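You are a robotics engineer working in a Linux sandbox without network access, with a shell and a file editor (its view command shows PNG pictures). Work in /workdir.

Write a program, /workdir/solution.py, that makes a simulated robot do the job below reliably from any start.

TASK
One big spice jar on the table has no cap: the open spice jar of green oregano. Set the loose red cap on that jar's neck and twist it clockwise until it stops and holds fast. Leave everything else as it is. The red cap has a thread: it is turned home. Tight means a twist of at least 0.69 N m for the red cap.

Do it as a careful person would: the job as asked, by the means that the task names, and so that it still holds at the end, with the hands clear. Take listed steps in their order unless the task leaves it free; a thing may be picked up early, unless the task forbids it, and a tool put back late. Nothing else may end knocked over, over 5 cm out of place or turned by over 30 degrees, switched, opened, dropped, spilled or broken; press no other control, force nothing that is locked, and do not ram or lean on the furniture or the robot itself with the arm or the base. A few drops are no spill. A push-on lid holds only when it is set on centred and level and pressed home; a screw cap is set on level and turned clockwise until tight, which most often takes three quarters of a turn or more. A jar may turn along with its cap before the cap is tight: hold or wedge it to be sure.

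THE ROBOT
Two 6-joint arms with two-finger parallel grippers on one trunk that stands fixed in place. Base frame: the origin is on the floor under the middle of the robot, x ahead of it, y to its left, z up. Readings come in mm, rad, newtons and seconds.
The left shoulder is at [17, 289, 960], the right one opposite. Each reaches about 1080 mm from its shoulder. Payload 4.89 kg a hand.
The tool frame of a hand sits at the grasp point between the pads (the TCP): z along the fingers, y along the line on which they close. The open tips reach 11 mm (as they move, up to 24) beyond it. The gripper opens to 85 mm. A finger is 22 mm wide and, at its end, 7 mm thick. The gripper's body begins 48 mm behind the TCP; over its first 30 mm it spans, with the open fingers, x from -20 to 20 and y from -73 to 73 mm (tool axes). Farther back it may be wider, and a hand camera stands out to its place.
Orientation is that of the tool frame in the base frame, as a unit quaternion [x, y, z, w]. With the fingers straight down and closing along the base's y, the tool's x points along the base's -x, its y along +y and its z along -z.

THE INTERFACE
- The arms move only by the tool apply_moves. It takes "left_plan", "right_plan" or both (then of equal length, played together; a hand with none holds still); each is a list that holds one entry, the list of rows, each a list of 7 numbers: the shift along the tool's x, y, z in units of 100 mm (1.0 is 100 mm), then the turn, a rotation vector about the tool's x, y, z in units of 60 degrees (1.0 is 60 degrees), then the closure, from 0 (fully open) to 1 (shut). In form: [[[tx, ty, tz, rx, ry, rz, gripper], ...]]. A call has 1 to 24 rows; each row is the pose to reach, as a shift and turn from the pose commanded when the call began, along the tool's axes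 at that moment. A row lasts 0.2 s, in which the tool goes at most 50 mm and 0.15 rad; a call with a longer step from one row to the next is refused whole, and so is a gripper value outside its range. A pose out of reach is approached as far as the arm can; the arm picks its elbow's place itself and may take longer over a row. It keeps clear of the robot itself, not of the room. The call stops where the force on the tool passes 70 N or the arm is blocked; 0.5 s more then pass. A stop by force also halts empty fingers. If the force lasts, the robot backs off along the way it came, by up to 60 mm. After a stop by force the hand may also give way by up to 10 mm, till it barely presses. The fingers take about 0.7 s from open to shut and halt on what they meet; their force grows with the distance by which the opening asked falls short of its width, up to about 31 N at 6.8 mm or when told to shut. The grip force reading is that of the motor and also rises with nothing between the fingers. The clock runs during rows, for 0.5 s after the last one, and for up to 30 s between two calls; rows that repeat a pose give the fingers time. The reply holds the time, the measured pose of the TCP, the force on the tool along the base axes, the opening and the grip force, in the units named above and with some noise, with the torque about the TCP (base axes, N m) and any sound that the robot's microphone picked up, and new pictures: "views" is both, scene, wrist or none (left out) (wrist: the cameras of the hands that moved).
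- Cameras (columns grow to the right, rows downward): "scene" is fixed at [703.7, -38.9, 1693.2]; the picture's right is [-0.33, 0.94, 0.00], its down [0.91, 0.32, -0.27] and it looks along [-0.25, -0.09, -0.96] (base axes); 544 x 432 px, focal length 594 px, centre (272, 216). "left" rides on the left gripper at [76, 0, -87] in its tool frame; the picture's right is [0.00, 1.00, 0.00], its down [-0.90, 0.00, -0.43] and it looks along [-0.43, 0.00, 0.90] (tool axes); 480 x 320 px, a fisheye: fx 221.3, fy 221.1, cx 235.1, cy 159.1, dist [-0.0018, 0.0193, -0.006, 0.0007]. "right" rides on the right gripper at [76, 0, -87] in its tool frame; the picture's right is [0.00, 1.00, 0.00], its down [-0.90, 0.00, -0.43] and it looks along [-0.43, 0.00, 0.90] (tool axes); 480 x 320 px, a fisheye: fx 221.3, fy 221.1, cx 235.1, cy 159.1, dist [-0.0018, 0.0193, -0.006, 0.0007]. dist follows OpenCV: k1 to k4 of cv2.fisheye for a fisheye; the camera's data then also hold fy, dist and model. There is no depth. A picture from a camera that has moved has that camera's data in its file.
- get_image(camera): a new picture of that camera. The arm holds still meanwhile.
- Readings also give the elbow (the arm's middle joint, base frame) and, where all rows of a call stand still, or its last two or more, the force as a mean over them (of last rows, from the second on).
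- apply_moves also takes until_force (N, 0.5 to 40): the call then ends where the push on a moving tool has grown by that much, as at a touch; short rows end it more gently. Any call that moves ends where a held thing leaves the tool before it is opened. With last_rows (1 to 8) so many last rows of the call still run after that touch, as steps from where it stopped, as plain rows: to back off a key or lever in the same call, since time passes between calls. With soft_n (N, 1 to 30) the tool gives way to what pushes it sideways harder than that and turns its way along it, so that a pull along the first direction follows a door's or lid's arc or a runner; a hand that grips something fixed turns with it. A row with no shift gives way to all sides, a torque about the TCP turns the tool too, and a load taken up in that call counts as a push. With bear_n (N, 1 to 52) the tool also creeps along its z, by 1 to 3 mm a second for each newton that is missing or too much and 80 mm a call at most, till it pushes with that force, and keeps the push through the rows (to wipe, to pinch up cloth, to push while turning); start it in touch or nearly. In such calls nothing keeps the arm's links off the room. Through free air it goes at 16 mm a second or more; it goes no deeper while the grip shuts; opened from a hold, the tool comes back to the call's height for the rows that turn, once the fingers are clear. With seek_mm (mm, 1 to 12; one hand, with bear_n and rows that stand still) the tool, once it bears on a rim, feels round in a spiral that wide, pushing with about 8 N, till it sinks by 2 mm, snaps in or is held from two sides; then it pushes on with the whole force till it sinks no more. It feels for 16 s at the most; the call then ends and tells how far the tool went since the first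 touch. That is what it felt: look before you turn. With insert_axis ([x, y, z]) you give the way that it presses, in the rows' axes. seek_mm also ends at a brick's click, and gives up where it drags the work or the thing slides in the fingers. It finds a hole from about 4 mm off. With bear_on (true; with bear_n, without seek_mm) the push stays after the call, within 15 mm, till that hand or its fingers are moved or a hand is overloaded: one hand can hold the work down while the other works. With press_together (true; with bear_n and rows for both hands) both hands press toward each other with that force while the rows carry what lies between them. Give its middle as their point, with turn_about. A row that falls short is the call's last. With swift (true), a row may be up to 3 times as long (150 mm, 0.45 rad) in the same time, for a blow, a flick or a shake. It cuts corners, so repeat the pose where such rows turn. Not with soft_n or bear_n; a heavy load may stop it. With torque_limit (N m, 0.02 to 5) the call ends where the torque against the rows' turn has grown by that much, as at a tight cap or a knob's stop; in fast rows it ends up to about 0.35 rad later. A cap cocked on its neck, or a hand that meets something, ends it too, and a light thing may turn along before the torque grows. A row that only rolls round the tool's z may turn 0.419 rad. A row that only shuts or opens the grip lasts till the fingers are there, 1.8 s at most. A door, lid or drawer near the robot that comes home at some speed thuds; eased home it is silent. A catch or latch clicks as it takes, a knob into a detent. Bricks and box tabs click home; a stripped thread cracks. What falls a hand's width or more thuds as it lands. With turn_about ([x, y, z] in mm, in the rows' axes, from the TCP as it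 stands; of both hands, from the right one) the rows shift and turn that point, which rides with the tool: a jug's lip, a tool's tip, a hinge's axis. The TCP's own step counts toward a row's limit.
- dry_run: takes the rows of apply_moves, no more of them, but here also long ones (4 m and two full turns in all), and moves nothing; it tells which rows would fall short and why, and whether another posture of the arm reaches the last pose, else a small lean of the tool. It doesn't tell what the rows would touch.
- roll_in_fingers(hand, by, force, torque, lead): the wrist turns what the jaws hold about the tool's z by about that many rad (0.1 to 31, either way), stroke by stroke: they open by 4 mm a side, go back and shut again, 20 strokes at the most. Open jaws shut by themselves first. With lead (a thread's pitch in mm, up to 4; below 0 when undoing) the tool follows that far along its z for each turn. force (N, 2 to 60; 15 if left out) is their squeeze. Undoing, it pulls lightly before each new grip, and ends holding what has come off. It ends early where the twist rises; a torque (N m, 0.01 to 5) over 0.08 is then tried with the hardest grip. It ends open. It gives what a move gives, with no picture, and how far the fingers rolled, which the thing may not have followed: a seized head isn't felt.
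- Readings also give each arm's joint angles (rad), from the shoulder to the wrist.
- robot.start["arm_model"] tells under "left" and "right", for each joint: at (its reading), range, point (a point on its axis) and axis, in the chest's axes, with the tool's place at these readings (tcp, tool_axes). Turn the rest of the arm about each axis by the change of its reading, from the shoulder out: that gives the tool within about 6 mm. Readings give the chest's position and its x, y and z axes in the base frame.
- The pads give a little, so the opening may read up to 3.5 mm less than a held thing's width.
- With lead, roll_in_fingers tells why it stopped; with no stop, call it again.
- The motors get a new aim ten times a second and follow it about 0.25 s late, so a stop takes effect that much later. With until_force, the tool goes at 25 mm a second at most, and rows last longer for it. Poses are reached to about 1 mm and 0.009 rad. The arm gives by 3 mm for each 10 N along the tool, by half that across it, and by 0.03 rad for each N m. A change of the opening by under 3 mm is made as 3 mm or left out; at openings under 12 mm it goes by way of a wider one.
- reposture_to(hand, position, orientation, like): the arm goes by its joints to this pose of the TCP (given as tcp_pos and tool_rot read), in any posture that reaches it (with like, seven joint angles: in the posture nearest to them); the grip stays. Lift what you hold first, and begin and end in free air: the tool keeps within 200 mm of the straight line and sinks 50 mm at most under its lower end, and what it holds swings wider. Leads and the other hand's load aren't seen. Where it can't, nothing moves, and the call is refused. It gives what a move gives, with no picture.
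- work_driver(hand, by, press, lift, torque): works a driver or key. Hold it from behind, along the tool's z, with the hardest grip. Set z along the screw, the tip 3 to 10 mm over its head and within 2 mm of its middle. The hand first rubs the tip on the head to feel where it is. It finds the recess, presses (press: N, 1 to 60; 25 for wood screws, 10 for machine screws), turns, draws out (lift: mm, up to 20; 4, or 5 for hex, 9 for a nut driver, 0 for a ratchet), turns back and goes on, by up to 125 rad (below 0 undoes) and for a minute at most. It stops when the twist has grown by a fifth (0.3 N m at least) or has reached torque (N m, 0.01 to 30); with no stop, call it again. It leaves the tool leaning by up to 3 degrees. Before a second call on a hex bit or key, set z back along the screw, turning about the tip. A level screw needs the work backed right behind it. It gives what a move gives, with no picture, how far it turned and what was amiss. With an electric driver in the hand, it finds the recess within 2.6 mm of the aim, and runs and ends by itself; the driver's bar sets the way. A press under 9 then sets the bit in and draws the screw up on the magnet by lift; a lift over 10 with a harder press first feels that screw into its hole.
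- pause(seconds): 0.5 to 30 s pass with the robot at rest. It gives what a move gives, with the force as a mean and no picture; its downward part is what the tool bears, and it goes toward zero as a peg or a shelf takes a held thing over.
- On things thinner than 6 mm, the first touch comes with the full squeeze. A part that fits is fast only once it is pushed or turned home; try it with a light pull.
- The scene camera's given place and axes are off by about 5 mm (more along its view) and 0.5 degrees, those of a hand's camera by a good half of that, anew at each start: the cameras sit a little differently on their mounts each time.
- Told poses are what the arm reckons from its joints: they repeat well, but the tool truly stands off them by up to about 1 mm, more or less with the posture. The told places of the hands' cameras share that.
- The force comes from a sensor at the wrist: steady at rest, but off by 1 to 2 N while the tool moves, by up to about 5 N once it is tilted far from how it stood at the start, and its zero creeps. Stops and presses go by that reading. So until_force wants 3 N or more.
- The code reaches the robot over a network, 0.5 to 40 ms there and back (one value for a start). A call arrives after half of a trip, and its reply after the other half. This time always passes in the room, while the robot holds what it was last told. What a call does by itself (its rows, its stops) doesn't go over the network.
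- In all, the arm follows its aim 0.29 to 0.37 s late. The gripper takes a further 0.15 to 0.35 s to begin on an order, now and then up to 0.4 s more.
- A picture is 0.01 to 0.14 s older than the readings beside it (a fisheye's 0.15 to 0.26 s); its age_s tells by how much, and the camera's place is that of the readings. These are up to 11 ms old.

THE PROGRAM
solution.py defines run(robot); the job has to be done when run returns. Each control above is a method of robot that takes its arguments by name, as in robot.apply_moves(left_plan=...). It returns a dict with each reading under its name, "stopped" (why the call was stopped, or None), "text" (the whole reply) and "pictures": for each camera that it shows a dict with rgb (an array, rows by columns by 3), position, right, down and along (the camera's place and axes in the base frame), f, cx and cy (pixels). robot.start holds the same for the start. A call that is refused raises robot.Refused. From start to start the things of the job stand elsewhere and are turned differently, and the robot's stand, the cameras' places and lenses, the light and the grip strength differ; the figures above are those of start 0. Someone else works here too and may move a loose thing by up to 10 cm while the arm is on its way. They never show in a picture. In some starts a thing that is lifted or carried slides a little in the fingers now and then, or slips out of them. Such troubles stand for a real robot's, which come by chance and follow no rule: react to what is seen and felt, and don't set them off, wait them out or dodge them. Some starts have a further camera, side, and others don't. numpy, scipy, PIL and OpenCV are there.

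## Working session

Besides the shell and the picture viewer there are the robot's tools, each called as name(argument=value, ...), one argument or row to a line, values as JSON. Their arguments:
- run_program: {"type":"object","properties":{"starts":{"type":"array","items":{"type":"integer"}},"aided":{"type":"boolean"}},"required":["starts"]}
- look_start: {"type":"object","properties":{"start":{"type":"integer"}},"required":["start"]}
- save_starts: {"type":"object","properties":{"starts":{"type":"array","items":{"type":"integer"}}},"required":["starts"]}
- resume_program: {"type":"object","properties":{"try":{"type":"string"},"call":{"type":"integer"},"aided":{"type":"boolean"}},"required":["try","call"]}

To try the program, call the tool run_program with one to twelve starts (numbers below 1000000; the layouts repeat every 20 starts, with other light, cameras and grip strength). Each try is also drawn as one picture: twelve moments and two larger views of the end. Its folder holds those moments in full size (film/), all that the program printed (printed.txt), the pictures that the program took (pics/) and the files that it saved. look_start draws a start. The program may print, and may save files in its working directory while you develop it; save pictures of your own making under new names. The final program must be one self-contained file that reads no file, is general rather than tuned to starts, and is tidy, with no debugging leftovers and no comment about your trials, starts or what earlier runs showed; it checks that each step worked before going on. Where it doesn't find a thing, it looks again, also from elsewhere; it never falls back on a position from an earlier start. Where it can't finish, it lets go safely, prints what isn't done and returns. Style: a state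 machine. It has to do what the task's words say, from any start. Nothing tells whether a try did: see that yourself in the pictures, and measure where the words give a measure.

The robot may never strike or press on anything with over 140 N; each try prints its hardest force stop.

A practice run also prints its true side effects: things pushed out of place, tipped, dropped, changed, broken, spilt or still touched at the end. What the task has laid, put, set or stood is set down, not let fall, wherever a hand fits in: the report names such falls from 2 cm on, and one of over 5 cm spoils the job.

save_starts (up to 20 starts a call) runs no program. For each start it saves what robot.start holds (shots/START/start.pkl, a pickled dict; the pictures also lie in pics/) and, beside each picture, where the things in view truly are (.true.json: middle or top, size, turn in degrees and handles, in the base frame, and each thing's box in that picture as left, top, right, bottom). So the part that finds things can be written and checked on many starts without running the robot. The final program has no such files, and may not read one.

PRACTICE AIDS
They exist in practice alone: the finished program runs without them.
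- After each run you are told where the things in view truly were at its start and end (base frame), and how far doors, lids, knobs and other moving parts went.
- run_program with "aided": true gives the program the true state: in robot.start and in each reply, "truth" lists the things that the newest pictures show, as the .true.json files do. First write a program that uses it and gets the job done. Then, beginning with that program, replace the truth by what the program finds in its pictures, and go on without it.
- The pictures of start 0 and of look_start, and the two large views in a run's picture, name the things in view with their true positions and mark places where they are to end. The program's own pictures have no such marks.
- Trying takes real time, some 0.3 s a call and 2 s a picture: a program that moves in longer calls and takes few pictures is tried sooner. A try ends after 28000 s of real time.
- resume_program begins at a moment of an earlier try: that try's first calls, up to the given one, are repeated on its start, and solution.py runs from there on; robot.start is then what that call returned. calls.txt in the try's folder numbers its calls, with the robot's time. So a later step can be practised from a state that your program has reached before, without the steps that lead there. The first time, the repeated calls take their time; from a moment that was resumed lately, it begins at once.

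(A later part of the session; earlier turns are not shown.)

```bash
cd /workdir/work; wc -l main.py dbg.py; cat main.py
```

```text
  700 main.py
   74 dbg.py
  774 total
"""Sets the loose red cap on the open oregano jar and screws it tight.

The left hand finds the things, carries the cap and turns it; the right hand holds the jar from
the side. Lengths are in mm, angles in rad, forces in N and torques in N m, along the base axes
unless said otherwise.
"""

import cv2
import numpy as np
from scipy.optimize import least_squares
from scipy.spatial.transform import Rotation

UP = np.array([0.0, 0.0, 1.0])

# The things.
CAP_RADIUS = 28.0
CAP_HEIGHT = 19.0           # as it stands on the table; its centre is half of this under its top
CAP_FULL_HEIGHT = 29.6      # with the whole skirt, which shows once it is off the table
JAR_WIDTH = 72.0
JAR_HEIGHT = 165.0
HERB_HEIGHT = 97.0
MOUTH_HEIGHT = 143.0        # where the jar narrows and frames the view of the oregano from above
MOUTH_HALF_WIDTH = 24.7
SEAT_HEIGHT = 177.0         # of the cap's centre over the table when it sits on the neck
THREAD_LEAD = 4.0 / (2 * np.pi)
TIGHT_TORQUE = 0.69

# The robot.
CAMERA_IN_TOOL = np.array([76.0, 0.0, -87.0])
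FULL_OPENING = 85.0
WRIST_RANGE = 2.9
LEFT_ARM_ROOT = np.array([60.0, 420.0, 0.0])
RIGHT_PARK = np.array([420.0, -340.0, 1100.0])
RIGHT_LEVEL_POSTURE = [0.1, -0.26, 0.0, 2.43, 0.61, -1.5, 0.0]
WORK_CENTRE, WORK_REACH = (745.0, 75.0), (205.0, 375.0)
SURVEY_PLACES = [(560.0, 120.0), (560.0, -60.0), (560.0, 300.0), (680.0, 120.0)]
# Cross-sections of the hand in tool axes: least x, greatest x, half width in y, foremost z.
HAND_SECTIONS = [(-11, 11, 48, 16), (-19, 19, 68, -35), (-55, 98, 17, -80), (-35, 35, 35, -90)]

# The way of working.
TRAVEL_HEIGHT = 240.0
HOLD_HEIGHT = 67.0
STAND_OFF = 130.0
PICK_LEAN = np.radians(15.0)
PICK_OPENING = 72.0
PICK_TIP_DROP = 18.0
GRIP_DEPTH = 13.5
AIM_TORQUE = 1.45 * TIGHT_TORQUE
SEAT_OFFSETS = [(0, 0), (0, 0), (2.5, 0), (-2.5, 0), (0, 2.5), (0, -2.5)]
MAX_SETBACKS = 8


class Setback(Exception):
    """A step did not work out; the job has to be taken up again from a fresh look."""


# ------------------------------------------------------------------ geometry

def pointing(heading, lean=0.0):
    """The fingers point down, then swing by lean toward heading; the camera trails behind."""
    return Rotation.from_euler("ZY", [heading, np.pi - lean])


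def pointing_level(heading):
    """The fingers point level along heading, with the camera on top."""
    return pointing(heading + np.pi, -np.pi / 2)


def bearing(vector):
    return np.arctan2(vector[1], vector[0])


def direction(heading):
    return np.array([np.cos(heading), np.sin(heading), 0.0])


def level_distance(a, b):
    return np.hypot(a[0] - b[0], a[1] - b[1])


def wrapped(angle):
    return (angle + np.pi) % (2 * np.pi) - np.pi


def hand_sweep():
    """Points in tool axes that bound the room the hand passes through on its way in."""
    return np.array([(x, y, z)
                     for least, greatest, half, front in HAND_SECTIONS
                     for x in np.linspace(least, greatest, 7)
                     for y in np.linspace(-half, half, 9)
                     for z in np.arange(front, -220, -15)], float)


# -------------------------------------------------------------------- vision

class View:
    """A picture with its camera model and its white-balanced colour fields."""

    def __init__(self, picture, shift=(0.0, 0.0, 0.0)):
        self.origin = np.asarray(picture["position"], float) + shift
        self.axes = np.array([picture[k] for k in ("right", "down", "along")], float)
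        self.focal = np.array([picture["f"], picture.get("fy", picture["f"])])
        self.middle = np.array([picture["cx"], picture["cy"]])
        self.angles = np.linspace(0.0, 1.5, 1500)
        if picture.get("model") == "fisheye":
            self.radii = self.angles * np.polyval([*picture["dist"][::-1], 1.0], self.angles ** 2)
        else:
            self.radii = np.tan(self.angles)
        rgb = white_balanced(picture["rgb"])
        r, g, b = cv2.split(cv2.GaussianBlur(rgb, (0, 0), 0.7))
        self.red = r - g - np.abs(g - b)
        self.redness = np.log(r / g) - np.abs(np.log(g / b))
        self.yellowness = np.log(g / b) - np.log(r / g)
        r, g, b = cv2.split(cv2.GaussianBlur(rgb, (0, 0), 2.5))
        self.oliveness = (np.log(g / b) - 3.0 * np.abs(np.log(r / g) - 0.05)) * (g > 20)

    def project(self, points):
        local = (points - self.origin) @ self.axes.T
        off_axis = np.maximum(np.linalg.norm(local[..., :2], axis=-1), 1e-9)
        radius = np.interp(np.arctan2(off_axis, local[..., 2]), self.angles, self.radii)
        return self.middle + self.focal * local[..., :2] * (radius / off_axis)[..., None]

    def rays(self, pixels):
        flat = (pixels - self.middle) / self.focal
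        radius = np.maximum(np.linalg.norm(flat, axis=-1, keepdims=True), 1e-9)
        angle = np.interp(radius, self.radii, self.angles)
        return np.concatenate([flat / radius * np.sin(angle), np.cos(angle)], -1) @ self.axes


def white_balanced(rgb):
    """Scales the channels so that the commonest nearly grey colour becomes grey."""
    rgb = rgb.astype(np.float32) + 4.0
    r, g, b = cv2.split(np.log(cv2.GaussianBlur(rgb, (0, 0), 1.0)))
    brightness = rgb.max(axis=2)
    weight = brightness * (brightness < 250) * np.exp(-((r - g) ** 2 + (g - b) ** 2) / 0.1)
    bins = np.linspace(-0.505, 0.505, 102)
    counts = np.histogram2d((r - g).ravel(), (g - b).ravel(), [bins, bins], weights=weight.ravel())[0]
    i, j = np.unravel_index(cv2.GaussianBlur(counts, (0, 0), 2.0).argmax(), counts.shape)
    return rgb * np.exp([-bins[i] - 0.005, 0.0, bins[j] + 0.005]).astype(np.float32)


def sample(field, pixels):
    return cv2.remap(field, pixels.astype(np.float32), None, cv2.INTER_LINEAR)


def fit_outline(view, shape, guess, spread, passes):
    """Fits the silhouette of a convex shape to the steepest falls of a colour field.

    shape maps parameters to points in space; guess and spread are their prior. Each pass names a
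    field and how many pixels to search. Returns the parameters and the share of the outline found.
    """
    guess, spread = np.asarray(guess, float), np.asarray(spread, float)
    params = guess
    for field, reach in passes:
        pixels = view.project(shape(params))
        hull = cv2.convexHull(pixels.astype(np.float32), returnPoints=False).ravel()
        outline = pixels[hull]
        normals = (np.roll(outline, -1, 0) - np.roll(outline, 1, 0))[:, ::-1] * [1, -1]
        normals /= np.maximum(np.linalg.norm(normals, axis=1, keepdims=True), 1e-9)
        normals *= np.sign(np.sum(normals * (outline - outline.mean(0))))
        steps = np.arange(-reach - 1.0, reach + 1.01, 0.25)
        profile = sample(field, outline[:, None] + steps[:, None] * normals[:, None])
        fall = profile[:, :-8] - profile[:, 8:]
        best, strength = fall.argmax(axis=1), fall.max(axis=1)
        found = (strength > max(0.3 * np.median(strength), 1e-3)) & (best > 0) & (best < fall.shape[1] - 1)
        if found.sum() < 10:
            return params, 0.0
        edges = outline + steps[4 + best, None] * normals

        def misfit(p):
            gaps = np.sum((view.project(shape(p)[hull]) - edges) * normals, axis=1)
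            return np.concatenate([gaps[found], 0.5 * (p - guess) / spread])

        result = least_squares(misfit, params, loss="soft_l1", f_scale=0.15 * reach, x_scale=spread)
        params = result.x
    return params, np.sum(np.abs(result.fun[:found.sum()]) < 1.2) / len(hull)


def circle(count):
    angle = np.linspace(0, 2 * np.pi, count, endpoint=False)
    return np.column_stack([np.cos(angle), np.sin(angle), 0 * angle])


def cap_rims(height):
    """The two rims of an upright cap about its centre."""
    top = CAP_RADIUS * circle(60) + UP * CAP_HEIGHT / 2
    return np.vstack([top, top - UP * height])


def cap_passes(view, *reaches):
    return [(view.redness, reach) for reach in reaches] + [(view.red, 2), (view.red, 2)]


def find_caps(view, height):
    """The centres of the level red caps in a view; their distance follows from their size."""
    rims = cap_rims(height)
    mask = cv2.morphologyEx(np.uint8(view.redness > 0.5), cv2.MORPH_OPEN, np.ones((3, 3)))
    caps = []
    for contour in cv2.findContours(mask, cv2.RETR_EXTERNAL, cv2.CHAIN_APPROX_NONE)[0]:
        if cv2.contourArea(contour) < 120:
            continue
        rays = view.rays(contour[:, 0].astype(float))
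        ray = rays.mean(0) / np.linalg.norm(rays.mean(0))
        seen_area = np.pi * np.mean(np.sum((rays - ray) ** 2, axis=1))
        true_area = CAP_RADIUS * (np.pi * CAP_RADIUS * abs(ray[2]) + 2 * height * np.hypot(*ray[:2]))
        guess = view.origin + ray * np.sqrt(true_area / seen_area)
        centre, share = fit_outline(view, lambda p: p + rims, guess, [100] * 3, cap_passes(view, 5, 3))
        if share > 0.75:
            caps.append(centre)
    return caps


def measure_held_cap(view, position, rotation, guess):
    """The cap between the fingers as x, y, z and tilt in tool axes, or None."""
    rims = cap_rims(CAP_FULL_HEIGHT)

    def shape(p):
        return position + rotation.apply(p[:3] + Rotation.from_euler("y", np.pi + p[3]).apply(rims))

    fit, share = fit_outline(view, shape, guess, [5, 3, 5, 0.1], cap_passes(view, 16, 8, 4))
    return fit if share > 0.4 else None


def find_herb(views, centre, reach):
    """The place, level with centre and within reach of it in x and y, that looks most like oregano."""
    x, y = np.meshgrid(*[np.arange(-r - 100.0, r + 101.0, 5.0) for r in reach])
    plane = centre + np.dstack([x, y, 0 * x])
    score = 0.0
    for view in views:
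        olive = np.clip(sample(view.oliveness, view.project(plane)), 0.0, 0.6)
        score = score + cv2.GaussianBlur(olive, (0, 0), 2.5) - cv2.GaussianBlur(olive, (0, 0), 10)
    score[(np.abs(x) > reach[0]) | (np.abs(y) > reach[1])] = 0.0
    best = np.unravel_index(score.argmax(), score.shape)
    return plane[best] if score[best] > 0.07 * len(views) else None


def measure_mouth(view, near):
    """The centre and the yaw of the rounded square through which the oregano shows, or None."""
    square = circle(96) / np.sum(circle(96) ** 4, axis=1, keepdims=True) ** 0.25

    def shape(p):
        return [p[0], p[1], near[2]] + Rotation.from_euler("z", p[2]).apply(p[3] * square)

    passes = [(view.yellowness, reach) for reach in (10, 6, 3, 3)]
    fits = [fit_outline(view, shape, [*near[:2], yaw, MOUTH_HALF_WIDTH], [20, 20, 1, 2], passes)
            for yaw in (-np.pi / 8, np.pi / 8)]
    (x, y, yaw, half_width), share = max(fits, key=lambda fit: fit[1])
    if share < 0.3 or abs(half_width - MOUTH_HALF_WIDTH) > 6:
        return None
    return np.array([x, y, near[2]]), yaw


# -------------------------------------------------------------------- motion

class Hand:
    """One arm with its gripper and its camera."""

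    def __init__(self, robot, readings, side):
        self.robot, self.readings, self.side = robot, readings, side
        self.closure = 0.0
        self.camera_shift = np.zeros(3)

    def read(self, name):
        return np.asarray(self.readings[f"{self.side}_{name}"], float)

    @property
    def position(self):
        return self.read("tcp_pos")

    @property
    def rotation(self):
        return Rotation.from_quat(self.read("tool_rot"))

    @property
    def heading(self):
        return bearing(self.rotation.apply([-1.0, 0.0, 0.0]))

    @property
    def wrist(self):
        """The last joint's angle; it falls as the tool rolls about its z."""
        return self.read("joint angles")[-1]

    def holds(self, width):
        return self.closure == 1.0 and abs(self.read("grip_width") - width) < 6.0

    def play(self, rows, **options):
        """Plays rows of shift and rotation vector in tool axes; tells whether they were stopped."""
        plan = [[*(shift / 100), *(turn / (np.pi / 3)), self.closure] for shift, turn in rows]
        self.readings.update(self.robot.apply_moves(**{f"{self.side}_plan": [plan]}, **options))
        return bool(self.readings["stopped"])

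    def glide(self, position, rotation=None, step=35.0, **options):
        """Moves in a straight line, rolling the way round that the wrist's range allows."""
        start, facing = self.position, self.rotation
        shift = facing.inv().apply(position - start)
        turn = Rotation.identity() if rotation is None else facing.inv() * rotation
        roll = self.wrist - wrapped(self.wrist - 2 * np.arctan2(*turn.as_quat()[2:]))
        swing = (turn * Rotation.from_rotvec(-roll * UP)).as_rotvec()
        count = int(max(np.linalg.norm(shift) / step, np.hypot(roll, np.linalg.norm(swing)) / 0.13)) + 1
        path = [(t * shift, Rotation.from_rotvec(t * swing) * Rotation.from_rotvec(t * roll * UP))
                for t in np.linspace(0.0, 1.0, count + 1)]
        for first in range(0, count, 22):
            origin, undo = path[first][0], path[first][1].inv()
            rows = [(undo.apply(p - origin), (undo * r).as_rotvec()) for p, r in path[first + 1:first + 23]]
            if self.play(rows + rows[-1:] * 2, **options):
                return True
        return False

    def go(self, position, rotation=None, **options):
        """A move through free air, which has to arrive."""
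        stopped = self.glide(position, rotation, **options)
        if not stopped and np.linalg.norm(self.position - position) > 3.0:
            stopped = self.glide(position, rotation, **options)
        if stopped or np.linalg.norm(self.position - position) > 8.0:
            raise Setback(f"the {self.side} hand did not get where it should")

    def reposture(self, position, rotation, like):
        self.readings.update(self.robot.reposture_to(
            hand=self.side, position=list(position), orientation=list(rotation.as_quat()), like=like))

    def screw(self, angle, step, **options):
        """Turns clockwise about the vertical and sinks with the thread; tells whether it stopped."""
        down = self.rotation.inv().apply(-UP)
        count = int(np.ceil(abs(angle) / step))
        rows = [(down * a * THREAD_LEAD, down * a) for a in np.linspace(0.0, angle, count + 1)[1:]]
        return self.play(rows + rows[-1:] * 2, **options)

    def open(self, width=FULL_OPENING):
        self.closure = 1.0 - width / FULL_OPENING
        self.play([(np.zeros(3), np.zeros(3))] * 3)

    def close(self):
        self.open(0.0)

    def look(self):
        picture = self.robot.get_image(camera=self.side)["pictures"][self.side]
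        return View(picture, self.rotation.apply(self.camera_shift))


# ------------------------------------------------------------- state machine

class Job:
    """Each state is a method that does one step, checks it and returns the next state."""

    def __init__(self, robot):
        self.robot = robot
        readings = dict(robot.start)
        self.left, self.right = Hand(robot, readings, "left"), Hand(robot, readings, "right")
< truncated lines 353-385 >
...        self.right.reposture(RIGHT_PARK, pointing_level(0.0), RIGHT_LEVEL_POSTURE)
        if not self.right_is_level():
            raise Setback("the right hand did not turn level")
        return self.survey

    def survey(self):
        """Finds the loose cap and the open jar roughly, looking from one place after another."""
        for place in np.roll(SURVEY_PLACES, -len(self.setbacks), axis=0):
            self.left.go(np.array([*place, self.survey_height]), pointing(0.0))
            view = self.left.look()
            if not self.carries_cap():
                self.cap = self.loose_cap(view)
                if self.cap is None:
                    continue
            table = self.cap[2] - CAP_HEIGHT / 2 if self.table is None else self.table
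            scene = View(self.robot.get_image(camera="scene")["pictures"]["scene"])
            herb = find_herb([view, scene], np.array([*WORK_CENTRE, table + HERB_HEIGHT]), WORK_REACH)
            if herb is not None:
                self.jar = herb - HERB_HEIGHT * UP
                return self.measure_jar
        raise Setback("the loose cap and the open jar were not both found")

    def measure_jar(self):
        """Looks into the jar with the hand turned both ways, which also shows how the camera sits."""
        if self.carries_cap():
            return self.hold_jar
        self.left.camera_shift = np.zeros(3)
        first = self.look_into_jar(np.pi / 2)
        second = self.look_into_jar(-np.pi / 2)
        if level_distance(first, second) > 20.0:
            raise Setback("the jar did not stay in its place")
        self.jar = (first + second) / 2
        self.left.camera_shift = self.left.rotation.inv().apply(self.jar - second)
        return self.pick_cap

    def pick_cap(self):
        """Comes down on the cap leaning away from the jar, feels for the table and grips."""
        rotation = self.pick_rotation()
        inward = rotation.apply(UP)
        self.left.open(PICK_OPENING)
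        self.left.go(self.cap - TRAVEL_HEIGHT * inward, rotation)
        self.look_at_loose_cap(20.0)
        blocked = self.left.glide(self.cap - 90.0 * inward, step=5.0, until_force=5.0)
        if not blocked:
            self.look_at_loose_cap(8.0)
            self.left.go(self.cap - 90.0 * inward)
            touched = self.left.glide(self.cap + 2.0 * inward, step=5.0, until_force=4.0)
            table = self.left.position[2] - PICK_TIP_DROP
            blocked = not touched or abs(table + CAP_HEIGHT / 2 - self.cap[2]) > 9.0
        if blocked:
            self.blocked_picks += 1
            raise Setback("the fingers did not reach the table beside the cap")
        self.table = self.jar[2] = table
        self.left.glide(self.left.position - 5.0 * inward)
        self.look_at_loose_cap(6.0)
        self.left.close()
        self.require_cap()
        self.picked_from = self.left.position, rotation
        self.held_cap = np.array([0.0, 0.0, GRIP_DEPTH, PICK_LEAN])
        self.left.go(self.cap - TRAVEL_HEIGHT * inward, step=20.0)
        self.require_cap()
        return self.hold_jar

    def hold_jar(self):
        """Takes the jar by two flat sides, with the left camera watching from above."""
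        grasp = self.look_into_jar() + HOLD_HEIGHT * UP
        heading = (self.jar_yaw + np.radians(50)) % (np.pi / 2) - np.radians(50)
        inward = direction(heading)
        self.right.go(grasp - STAND_OFF * inward + 150.0 * UP, pointing_level(heading))
        self.right.go(grasp - STAND_OFF * inward)
        self.right.go(grasp - 75.0 * inward)
        if level_distance(self.look_into_jar(), grasp) > 4.0:
            raise Setback("the jar did not stay in its place")
        self.right.go(grasp, step=5.0, until_force=8.0)
        self.right.close()
        if not self.holds_jar():
            raise Setback("the right hand did not get hold of the jar")
        return self.seat_cap

    def seat_cap(self):
        """Sets the cap level on the neck, starts the thread and tries it with a light pull."""
        self.require_cap()
        seat = self.look_into_jar() + [*SEAT_OFFSETS[self.failed_seats % len(SEAT_OFFSETS)], SEAT_HEIGHT]
        self.look_at_held_cap()
        self.bring_cap(seat + 45.0 * UP)
        for _ in range(4):
            self.bring_cap(seat + 15.0 * UP)
            if self.look_at_held_cap() < 1.0:
                break
        free_force = self.left.read("contact_force")[2]
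        if not self.left.glide(self.left.position - 28.0 * UP, step=2.0, until_force=4.0):
            raise Setback("the cap met no neck")
        self.require_cap()
        self.turned = 1.0
        self.left.screw(self.turned, 0.1, turn_about=list(self.held_cap[:3]), bear_n=6.0, torque_limit=0.4)
        self.threaded = self.resists_pull(free_force)
        if self.threaded:
            self.cap = self.jar + SEAT_HEIGHT * UP
            return self.regrip_cap
        self.failed_seats += 1
        if self.failed_seats % len(SEAT_OFFSETS) == 0:
            raise Setback("the thread did not catch")
        self.rise()
        return self.seat_cap

    def regrip_cap(self):
        """Takes the cap on the neck from straight above, with the wrist wound back."""
        self.left.open(78.0)
        self.left.glide(self.left.position + 40.0 * UP)
        self.left.go(self.cap + 50.0 * UP, pointing(self.left.heading + WRIST_RANGE - 0.3 - self.left.wrist))
        self.left.go(self.cap + GRIP_DEPTH * UP, step=5.0, until_force=5.0)
        self.torque_zero, free_force = self.left.read("wrist_torque")[2], self.left.read("contact_force")[2]
        self.left.close()
        self.require_cap()
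        self.held_cap = np.array([0.0, 0.0, GRIP_DEPTH, 0.0])
        self.threaded = self.threaded or self.resists_pull(free_force)
        if self.threaded:
            return self.run_cap_down
        self.rise()
        return self.seat_cap

    def run_cap_down(self):
        """Turns the cap until the twist begins to rise."""
        while self.left.wrist > 0.5 - WRIST_RANGE:
            if self.turned > 6 * np.pi:
                self.threaded, self.turned = False, 0.0
                raise Setback("the cap turns without getting tight")
            stopped = self.turn_cap(min(0.75, self.left.wrist + WRIST_RANGE - 0.4), torque_limit=0.2)
            if stopped or self.torque > 0.3:
                return self.tighten
        return self.regrip_cap

    def tighten(self):
        """Turns on in small steps until the measured twist is well over the one asked for."""
        most, turned_at_most = self.torque, self.turned
        while self.torque < AIM_TORQUE and self.turned < turned_at_most + 0.12:
            if self.left.wrist < -WRIST_RANGE:
                return self.regrip_cap
            self.turn_cap(np.clip((AIM_TORQUE - self.torque) / 12.0, 0.015, 0.035))
            if self.torque > most + 0.05:
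                most, turned_at_most = self.torque, self.turned
        if self.torque < 0.3:
            return self.run_cap_down
        if self.torque < 1.15 * TIGHT_TORQUE:
            raise Setback("the grip slips before the cap is tight")
        return self.let_go

    def let_go(self):
        self.clear_left()
        self.clear_right()
        return self.verify

    def verify(self):
        """Looks whether the cap sits on the jar now that both hands are off it."""
        if self.cap_on_jar(6.0) is None:
            raise Setback("the cap is not seen on the jar")
        self.left.glide(np.array([*SURVEY_PLACES[0], self.survey_height]), pointing(0.0))
        print(f"Done: the cap is on the jar, turned by {np.degrees(self.turned):.0f} degrees "
              f"and tightened with {self.torque:.2f} N m.")

    def recover(self):
        """Gets the hands into free air, keeping a carried cap, and takes the job up again."""
        if self.carries_cap() and not self.threaded:
            self.rise()
        else:
            self.threaded = False
            self.clear_left()
            self.cap = self.cap_on_jar(25.0) if self.holds_jar() else None
            if self.cap is not None:
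                return self.regrip_cap
        self.clear_right()
        return self.get_ready

    def give_up(self):
        """Sets a carried cap back where it lay and takes both hands away."""
        print(f"Not done: the cap is not known to be tight on the jar, because {self.setbacks[-1]}.")
        if self.carries_cap() and not self.threaded:
            position, rotation = self.picked_from
            inward = rotation.apply(UP)
            self.rise()
            self.clear_right()
            self.left.glide(position - (TRAVEL_HEIGHT - GRIP_DEPTH) * inward, rotation)
            self.left.glide(position + 10.0 * inward, step=5.0, until_force=4.0)
        self.clear_left()
        self.clear_right()

    # Looking and feeling.

    def loose_cap(self, view):
        """The lowest cap in the view, provided that it lies on the table."""
        caps = find_caps(view, CAP_HEIGHT)
        if self.table is not None:
            caps = [cap for cap in caps if abs(cap[2] - self.table) < 50.0]
        return min(caps, key=lambda cap: cap[2], default=None)

    def look_at_loose_cap(self, tolerance):
        seen = self.loose_cap(self.left.look())
        if seen is None or level_distance(seen, self.cap) > tolerance:
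            raise Setback("the cap is not where it was seen")
        self.cap = seen

    def look_into_jar(self, turn=np.radians(120)):
        """Brings the left camera over the jar's axis and returns where the jar stands."""
        rotation = pointing(bearing(self.jar - LEFT_ARM_ROOT) + turn)
        camera = rotation.apply(CAMERA_IN_TOOL + self.left.camera_shift) * [1, 1, 0]
        for _ in range(5):
            self.left.go(self.jar + TRAVEL_HEIGHT * UP - camera, rotation)
            view = self.left.look()
            near = find_herb([view], self.jar + MOUTH_HEIGHT * UP, (45.0, 45.0))
            mouth = None if near is None else measure_mouth(view, near)
            if mouth is None:
                break
            self.jar, self.jar_yaw = mouth[0] - MOUTH_HEIGHT * UP, mouth[1]
            if level_distance(self.jar, view.origin) < 4.0:
                return self.jar.copy()
        raise Setback("the open jar is not where it was seen")

    def look_at_held_cap(self):
        """Measures how the cap lies in the fingers and returns how far it has slid."""
        self.require_cap()
        held = measure_held_cap(self.left.look(), self.left.position, self.left.rotation, self.held_cap)
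        if held is None:
            raise Setback("the cap is not seen in the fingers")
        held[1] = 0.0
        slide = np.linalg.norm((held - self.held_cap) * [1, 1, 1, CAP_RADIUS])
        self.held_cap = held
        return slide

    def cap_on_jar(self, tolerance):
        """The centre of a cap that is seen on the jar's neck, or None."""
        rotation = pointing(bearing(self.jar - LEFT_ARM_ROOT) + np.pi / 2)
        self.left.go(self.jar + TRAVEL_HEIGHT * UP - rotation.apply([40.0, 0.0, 0.0]), rotation)
        seat = self.jar + SEAT_HEIGHT * UP
        for cap in find_caps(self.left.look(), CAP_FULL_HEIGHT):
            if level_distance(cap, seat) < tolerance and abs(cap[2] - seat[2]) < 15.0:
                return np.array([cap[0], cap[1], seat[2]])
        return None

    def right_is_level(self):
        return abs(self.right.rotation.apply(UP)[2]) < 0.1

    def holds_jar(self):
        return self.right.holds(JAR_WIDTH - 2.0)

    def carries_cap(self):
        return self.left.holds(2 * CAP_RADIUS - 1.0)

    def require_cap(self):
        if not self.carries_cap():
            raise Setback("the cap is not in the fingers")

    def resists_pull(self, free_force):
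        """Lifts in small steps; a cap on its thread pulls back, a loose one comes along."""
        start = self.left.position[2]
        for _ in range(15):
            self.left.glide(self.left.position + 1.5 * UP)
            self.require_cap()
            if self.left.read("contact_force")[2] < free_force - 4.0:
                return True
            if self.left.position[2] > start + 6.0:
                break
        return False

    # Moving.

    def pick_rotation(self):
        """A lean toward the open side, away from the jar and toward the robot, that clears the jar."""
        open_side = direction(bearing(self.cap - self.jar)) - 0.5 * direction(bearing(self.cap))
        choices = []
        for turn in np.radians([0, 35, -35, 70, -70, 105]):
            rotation = pointing(bearing(-open_side) + turn, PICK_LEAN)
            points = self.cap + rotation.apply(hand_sweep() - GRIP_DEPTH * UP) - self.jar
            low = Rotation.from_euler("z", -self.jar_yaw).apply(points[points[:, 2] < JAR_HEIGHT + 5.0])
            clearance = np.min(np.sum(low[:, :2] ** 4, axis=1) ** 0.25) - JAR_WIDTH / 2
            choices.append((min(clearance, 8.0), rotation))
        choices.sort(key=lambda choice: -choice[0])
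        clear = [rotation for clearance, rotation in choices if clearance > 3.0] or [choices[0][1]]
        return clear[self.blocked_picks % len(clear)]

    def bring_cap(self, centre):
        """Brings the carried cap level to this place."""
        rotation = pointing(bearing(centre - LEFT_ARM_ROOT) + np.pi / 2, self.held_cap[3])
        self.left.go(centre - rotation.apply(self.held_cap[:3]), rotation, step=20.0)

    def turn_cap(self, angle, **options):
        """Turns the gripped cap clockwise, notes the twist and tells whether the turn was stopped."""
        before = self.left.wrist
        stopped = self.left.screw(angle, 0.035, **options)
        self.require_cap()
        if not self.holds_jar():
            raise Setback("the right hand has lost the jar")
        self.turned += max(before - self.left.wrist, angle / 4)
        self.torque = self.left.read("wrist_torque")[2] - self.torque_zero
        return stopped

    def rise(self):
        """Draws the left hand back along its fingers to the height of travel."""
        missing = 0.0 if self.jar is None else self.jar[2] + TRAVEL_HEIGHT - self.left.position[2]
        if missing > 5.0:
            inward = self.left.rotation.apply(UP)
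            self.left.glide(self.left.position + inward * missing / inward[2], step=20.0)

    def clear_left(self):
        self.left.open(PICK_OPENING)
        self.rise()

    def clear_right(self):
        """Opens the right hand, draws it straight back from the jar and parks it."""
        if self.jar is None or np.linalg.norm(self.right.position - RIGHT_PARK) < 10.0:
            return
        self.right.open()
        inward = self.right.rotation.apply(UP)
        depth = np.clip(STAND_OFF + (self.right.position - self.jar) @ inward, 0.0, STAND_OFF)
        self.right.glide(self.right.position - depth * inward, step=15.0)
        self.right.glide(self.right.position + 150.0 * UP)
        self.right.glide(RIGHT_PARK, pointing_level(0.0))


def run(robot):
    Job(robot).run()
```

```bash
cd /workdir/work; cat dbg.py; cat mk.sh; ls /workdir/runs | tail -20; ls /workdir/runs/014_start119
```

```text
# ---- dev wrapper
import pickle, traceback, time as _time
_LOG=[]; _OUT=open('notes.txt','w'); np.set_printoptions(precision=1,suppress=True,linewidth=250)
_S={'last':None,'C0':None}
def _things():
    T=_S['last'].get('truth')
    if not T: return None,None
    if _S['C0'] is None:
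        o=[t for t in T if t['name']=='big spice jar' and t['yaw']==-172]
        if o: _S['C0']=np.array(min(o,key=lambda t:t['centre'][1])['centre'])
    if _S['C0'] is None: return None,None
    o=[_S['C0'][:2],_S['C0'][:2]+[8,-80]]
    far=lambda t: min(np.hypot(*(np.array(t['centre'][:2])-q)) for q in o)>8
    j=[t for t in T if t['name']=='big spice jar' and far(t)]; c=[t for t in T if t['name']=='red cap' and far(t)]
    return (j[0] if j else None),(c[0] if c else None)
def _note(*a): print(*a,file=_OUT,flush=True)
def _state():
    r=_S['last']; j,c=_things(); s=''
    if j: s+=f" J{[int(v) for v in j['centre']]}y{j['yaw']:.0f}"
    if c:
        R=Rotation.from_quat(r['left_tool_rot']); d=R.inv().apply(np.array(c['centre'])-r['left_tcp_pos'])
        s+=f" C{[int(v) for v in c['centre']]}t{c['tilt']}y{c['yaw']:.0f}"+(f" in{d}" if np.linalg.norm(d)<40 else '')
    return f"L{np.array(r['left_tcp_pos'])} w{r['left_grip_width']} F{np.array(r['left_contact_force'])} T{r['left_wrist_torque'][2]} q{r['left_joint angles'][6]} rw{r['right_grip_width']}"+s
class _Proxy:
    def __init__(s,r): s._r=r; s.start=r.start; s.Refused=r.Refused; _S['last']=dict(r.start); s.n=0
    def __getattr__(s,name):
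        f=getattr(s._r,name)
        def g(**k):
            s.n+=1
            r=f(**k); _S['last'].update(r)
            if name=='get_image':
                j,c=_things()
                _LOG.append(dict(n=s.n,tag=_S.get('tag'),state_name=_S.get('st'),cam=k['camera'],pic=r['pictures'][k['camera']],jar=j,cap=c,shift=_S['job'].left.camera_shift.copy(),state={a:v for a,v in _S['last'].items() if a.startswith(('left_','right_'))}))
                _note(f"  {s.n} pic#{len(_LOG)-1}",k['camera'])
            else:
                snd=[l for l in r['text'].split('\n') if 'sound' in l.lower() or 'heard' in l]
                _note(f"  {s.n} t{r['clock']}",'R'+str(np.array(r['right_tcp_pos']))+str(np.array(r['right_contact_force'])) if 'right_plan' in k else '',_state(),(r['stopped'] or '')[:110],snd or '')
            return r
        return g
def _wrapf(name):
    f=globals()[name]
    def g(*a,**k):
        if _LOG: _LOG[-1]['tag']=name
        r=f(*a,**k)
        if name=='fit_outline': _S['share']=r[1]; return r
        if name=='measure_held_cap' and r is not None: _note('     ',name,r[:3],round(np.degrees(r[3]),1),'share %.2f'%_S.get('share',0))
        elif name=='measure_mouth' and r is not None: _note('     ',name,r[0],round(np.degrees(r[1]),1),'share %.2f'%_S.get('share',0))
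        else: _note('     ',name,r)
        return r
    globals()[name]=g
for _n in ('find_caps','measure_held_cap','find_herb','measure_mouth'): _wrapf(_n)
_fo=fit_outline
def fit_outline(*a,**k):
    r=_fo(*a,**k); _S['share']=r[1]; return r
def _wraps(name):
    f=getattr(Job,name)
    def g(self):
        _S['st']=name; _note('STATE',name)
        try: return f(self)
        except Setback as e: _note('SETBACK',name,e); print('setback',name,e); raise
    setattr(Job,name,g)
for _n in 'get_ready survey measure_jar pick_cap hold_jar seat_cap regrip_cap run_cap_down tighten let_go verify recover give_up back_off'.split():
    if hasattr(Job,_n): _wraps(_n)
def run(robot):
    p=_Proxy(robot); job=Job(p); _S['job']=job
    try:
        job.run()
        if 'after' in globals(): after(job)
    except Exception:
        traceback.print_exc(); print(traceback.format_exc()[-600:])
    _note('shift',job.left.camera_shift,'failed seats',job.failed_seats)
    pickle.dump(_LOG,open('log.pkl','wb'))
cd /workdir/work; cat main.py dbg.py $1 > ../solution.py; python -c "import ast;ast.parse(open('../solution.py').read())"
013_start22
013_start23
013_start24
013_start25
013_start26
013_start27
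013_start28
013_start29
014_start100
014_start101
014_start102
014_start103
014_start104
014_start105
014_start106
014_start107
014_start108
014_start109
014_start110
014_start119
calls.txt
film
film.png
log.pkl
notes.txt
pics
printed.txt
solution.py
```

```bash
cd /workdir/work; sed -n 318,372p main.py; echo ------; cut -c1-230 /workdir/runs/014_start119/notes.txt | head -110
```

```text
        self.readings.update(self.robot.reposture_to(
            hand=self.side, position=list(position), orientation=list(rotation.as_quat()), like=like))

    def screw(self, angle, step, **options):
        """Turns clockwise about the vertical and sinks with the thread; tells whether it stopped."""
        down = self.rotation.inv().apply(-UP)
        count = int(np.ceil(abs(angle) / step))
        rows = [(down * a * THREAD_LEAD, down * a) for a in np.linspace(0.0, angle, count + 1)[1:]]
        return self.play(rows + rows[-1:] * 2, **options)

    def open(self, width=FULL_OPENING):
        self.closure = 1.0 - width / FULL_OPENING
        self.play([(np.zeros(3), np.zeros(3))] * 3)

    def close(self):
        self.open(0.0)

    def look(self):
        picture = self.robot.get_image(camera=self.side)["pictures"][self.side]
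        return View(picture, self.rotation.apply(self.camera_shift))


# ------------------------------------------------------------- state machine

class Job:
    """Each state is a method that does one step, checks it and returns the next state."""

    def __init__(self, robot):
        self.robot = robot
        readings = dict(robot.start)
        self.left, self.right = Hand(robot, readings, "left"), Hand(robot, readings, "right")
        self.survey_height = self.left.position[2]
        self.table = None           # its height, once it has been felt
        self.cap = None             # the cap's centre where it was last seen lying
        self.jar = None             # the middle of the jar's foot
        self.jar_yaw = 0.0
        self.picked_from = None     # the pose in which the cap was gripped
        self.held_cap = None        # x, y, z and tilt of the gripped cap in tool axes
        self.threaded = False
        self.turned = 0.0
        self.torque_zero = 0.0
        self.torque = 0.0
        self.blocked_picks = 0
        self.failed_seats = 0
        self.setbacks = []

    def run(self):
        state = self.get_ready
        while state is not None:
            try:
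                state = state()
            except (Setback, self.robot.Refused) as setback:
                if state == self.give_up:
                    return
                self.setbacks.append(str(setback))
------
STATE get_ready
  1 t2.7 R[ 419.7 -339.6 1149.5][-0.5  0.7  0.2] L[ 504.2  245.5 1159.1] w85.0 F[-0.1 -0.8  0. ] T0.01 q0.087 rw85.0  
  2 t6.4  L[ 504.3  245.7 1159. ] w85.0 F[-0.4 -0.4 -0.1] T0.0 q0.087 rw85.0  
STATE survey
  3 t8.2  L[ 560.2  119.9 1159. ] w85.0 F[-1.1  0.2  0.3] T-0.01 q0.307 rw85.0  
  4 pic#0 left
      find_caps [array([659.1,  95.3, 744.6])]
  5 pic#1 scene
      find_herb [660.    0.  832.1]
STATE measure_jar
  6 t11.0  L[703.9  62.9 975.1] w85.0 F[-0.6 -0.6  0.2] T0.01 q1.285 rw85.0  
  7 pic#2 left
      find_herb [635.   20.  878.1]
      measure_mouth [630.7  18.2 878.1] 7.3 share 0.83
  8 t12.4  L[673.5  80.1 974.8] w85.0 F[-0.7 -0.5 -0.1] T0.0 q1.271 rw85.0  
  9 pic#3 left
      find_herb [635.7  18.2 878.1]
      measure_mouth [631.4  15.  878.1] 8.3 share 0.73
  10 t17.9  L[598.5 -31.8 975.1] w85.0 F[-0.8  0.2 -0.1] T0.0 q-1.299 rw85.0  
  11 t19.6  L[588.2 -46.6 975. ] w85.0 F[-1.2 -0.1  0.5] T0.01 q-1.653 rw85.0  
  12 pic#4 left
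      find_herb [631.4  15.  878.1]
      measure_mouth [627.4  13.2 878.1] 9.2 share 0.71
  13 t20.9  L[583.4 -48.7 975.4] w85.0 F[-0.9 -0.4 -0.1] T-0.01 q-1.648 rw85.0  
  14 pic#5 left
      find_herb [632.4  18.2 878.1]
      measure_mouth [627.8  13.2 878.1] 9.9 share 0.77
STATE pick_cap
  15 t22.7  L[583.4 -48.7 975.4] w72.5 F[-0.8 -0.3 -0.1] T-0.01 q-1.648 rw85.0  
  16 t25.1  L[647.7 156.3 975.5] w72.5 F[-1.1 -1.2  0.4] T0.05 q-1.269 rw85.0  
  17 pic#6 left
      find_caps [array([650.3,  98.1, 760.3])]
  18 t30.7  L[646.5 128.1 871.2] w72.5 F[-0.8  0.2  0.4] T0.05 q-1.22 rw85.0  
  19 t32.7  L[646.9 121.7 847.5] w72.5 F[-1.  -0.1  0.4] T0.05 q-1.21 rw85.0  
  20 pic#7 left
      find_caps [array([651.1,  96.8, 760.4])]
  21 t34.0  L[646.6 119.9 847.5] w72.5 F[ 0.1 -0.3  0. ] T0.01 q-1.206 rw85.0  
  22 t38.0  L[650.8 101.4 778. ] w72.5 F[-1.8 -0.4  1.8] T0.05 q-1.178 rw85.0 stopped in row 17 (left hand): the force on the tool changed by as much as was asked; the commanded pose now l 
SETBACK pick_cap the fingers did not reach the table beside the cap
STATE recover
  23 t39.2  L[650.8 101.5 778.1] w72.5 F[-0.9 -0.2  0.9] T0.03 q-1.178 rw85.0  
  24 t42.5  L[642.  153.8 975.1] w72.5 F[-0.4 -0.1 -0.6] T0.01 q-1.264 rw85.0  
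STATE get_ready
STATE survey
  25 t45.8  L[ 558.1  -60.5 1157.5] w72.5 F[-0.8  0.7  0. ] T-0.01 q0.574 rw85.0  
  26 pic#8 left
      find_caps [array([ 687.8, -255.9,  940. ]), array([668.5, 114.7, 713.7])]
  27 pic#9 scene
      find_herb [665.   30.  801.2]
STATE measure_jar
  28 t48.8  L[707.1  93.5 943.8] w72.5 F[-0.6  0.3 -0.2] T0.0 q1.279 rw85.0  
  29 pic#10 left
      find_herb [625.   25.  847.2]
      measure_mouth [619.8  23.3 847.2] -21.2 share 0.48
  30 t50.3  L[661.1  87.3 944.1] w72.5 F[-0.9 -0.5  0. ] T-0.01 q1.307 rw85.0  
  31 pic#11 left
      find_herb [634.8  23.3 847.2]
      measure_mouth [638.1  20.9 847.2] 11.0 share 0.54
  32 t51.7  L[678.4  84.7 944.3] w72.5 F[-1.4 -0.7 -0.3] T0.0 q1.306 rw85.0  
  33 pic#12 left
      find_herb [633.1  25.9 847.2]
      measure_mouth [635.1  24.  847.2] 8.2 share 0.44
  34 t53.0  L[677.3  87.7 944.4] w72.5 F[-0.9 -0.5  0.1] T0.0 q1.293 rw85.0  
  35 pic#13 left
      find_herb [635.1  24.  847.2]
      measure_mouth [637.2  23.  847.2] 8.3 share 0.47
  36 t58.5  L[603.  -24.3 943.9] w72.5 F[-1.3  0.1 -0.1] T0.0 q-1.297 rw85.0  
  37 t60.2  L[593.3 -39.4 943.9] w72.5 F[-0.1 -0.1 -0.3] T0.0 q-1.653 rw85.0  
  38 pic#14 left
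      find_herb [627.2  23.  847.2]
      measure_mouth [631.6  19.2 847.2] 15.2 share 0.51
  39 t61.5  L[588.4 -43.5 943.8] w72.5 F[-0.6  0.  -0.2] T0.0 q-1.648 rw85.0  
  40 pic#15 left
      find_herb [631.6  24.2 847.2]
      measure_mouth [632.5  19.3 847.2] 10.5 share 0.48
STATE pick_cap
  41 t62.9  L[588.5 -43.5 943.8] w72.5 F[-0.5  0.2 -0.8] T0.01 q-1.648 rw85.0  
  42 t65.4  L[694.3 171.2 945.9] w72.5 F[-0.7 -0.2 -0.3] T0.01 q-1.93 rw85.0  
  43 pic#16 left
      find_caps [array([648.7,  97.9, 757.2])]
SETBACK pick_cap the cap is not where it was seen
STATE recover
  44 t66.7  L[694.2 171.  946. ] w72.5 F[-1.   0.1 -0.2] T0.02 q-1.93 rw85.0  
STATE get_ready
STATE survey
  45 t71.0  L[ 561.   299.5 1159.3] w72.5 F[-0.3 -0.5 -0.2] T0.0 q-0.026 rw85.0  
  46 pic#17 left
      find_caps [array([651.7,  93.6, 752.3])]
  47 pic#18 scene
      find_herb [655.    5.  839.8]
STATE measure_jar
  48 t74.1  L[699.2  67.6 982.9] w72.5 F[-0.5  0.1 -0.3] T0.0 q1.281 rw85.0  
  49 pic#19 left
      find_herb [635.   20.  885.8]
      measure_mouth [631.5  17.4 885.8] 9.2 share 0.75
  50 t75.5  L[674.9  79.9 983.2] w72.5 F[-0.5 -0.1  0. ] T0.01 q1.283 rw85.0  
  51 pic#20 left
      find_herb [636.5  17.4 885.8]
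      measure_mouth [631.8  15.9 885.8] 10.0 share 0.74
  52 t81.0  L[597.9 -31.4 982.7] w72.5 F[-0.9 -0.2  0. ] T0.0 q-1.307 rw85.0  
  53 t82.7  L[587.1 -46.3 982.5] w72.5 F[-0.2  0.  -0.1] T0.0 q-1.656 rw85.0  
  54 pic#21 left
      find_herb [631.8  15.9 885.8]
      measure_mouth [627.5  12.9 885.8] 9.0 share 0.79
  55 t84.0  L[584.2 -49.3 982.9] w72.5 F[-0.7  0.   0. ] T0.01 q-1.646 rw85.0  
  56 pic#22 left
      find_herb [632.5  17.9 885.8]
      measure_mouth [627.7  13.1 885.8] 7.2 share 0.73
STATE pick_cap
  57 t85.4  L[584.1 -49.4 982.9] w72.5 F[-0.5  0.  -0.3] T0.01 q-1.646 rw85.0  
```

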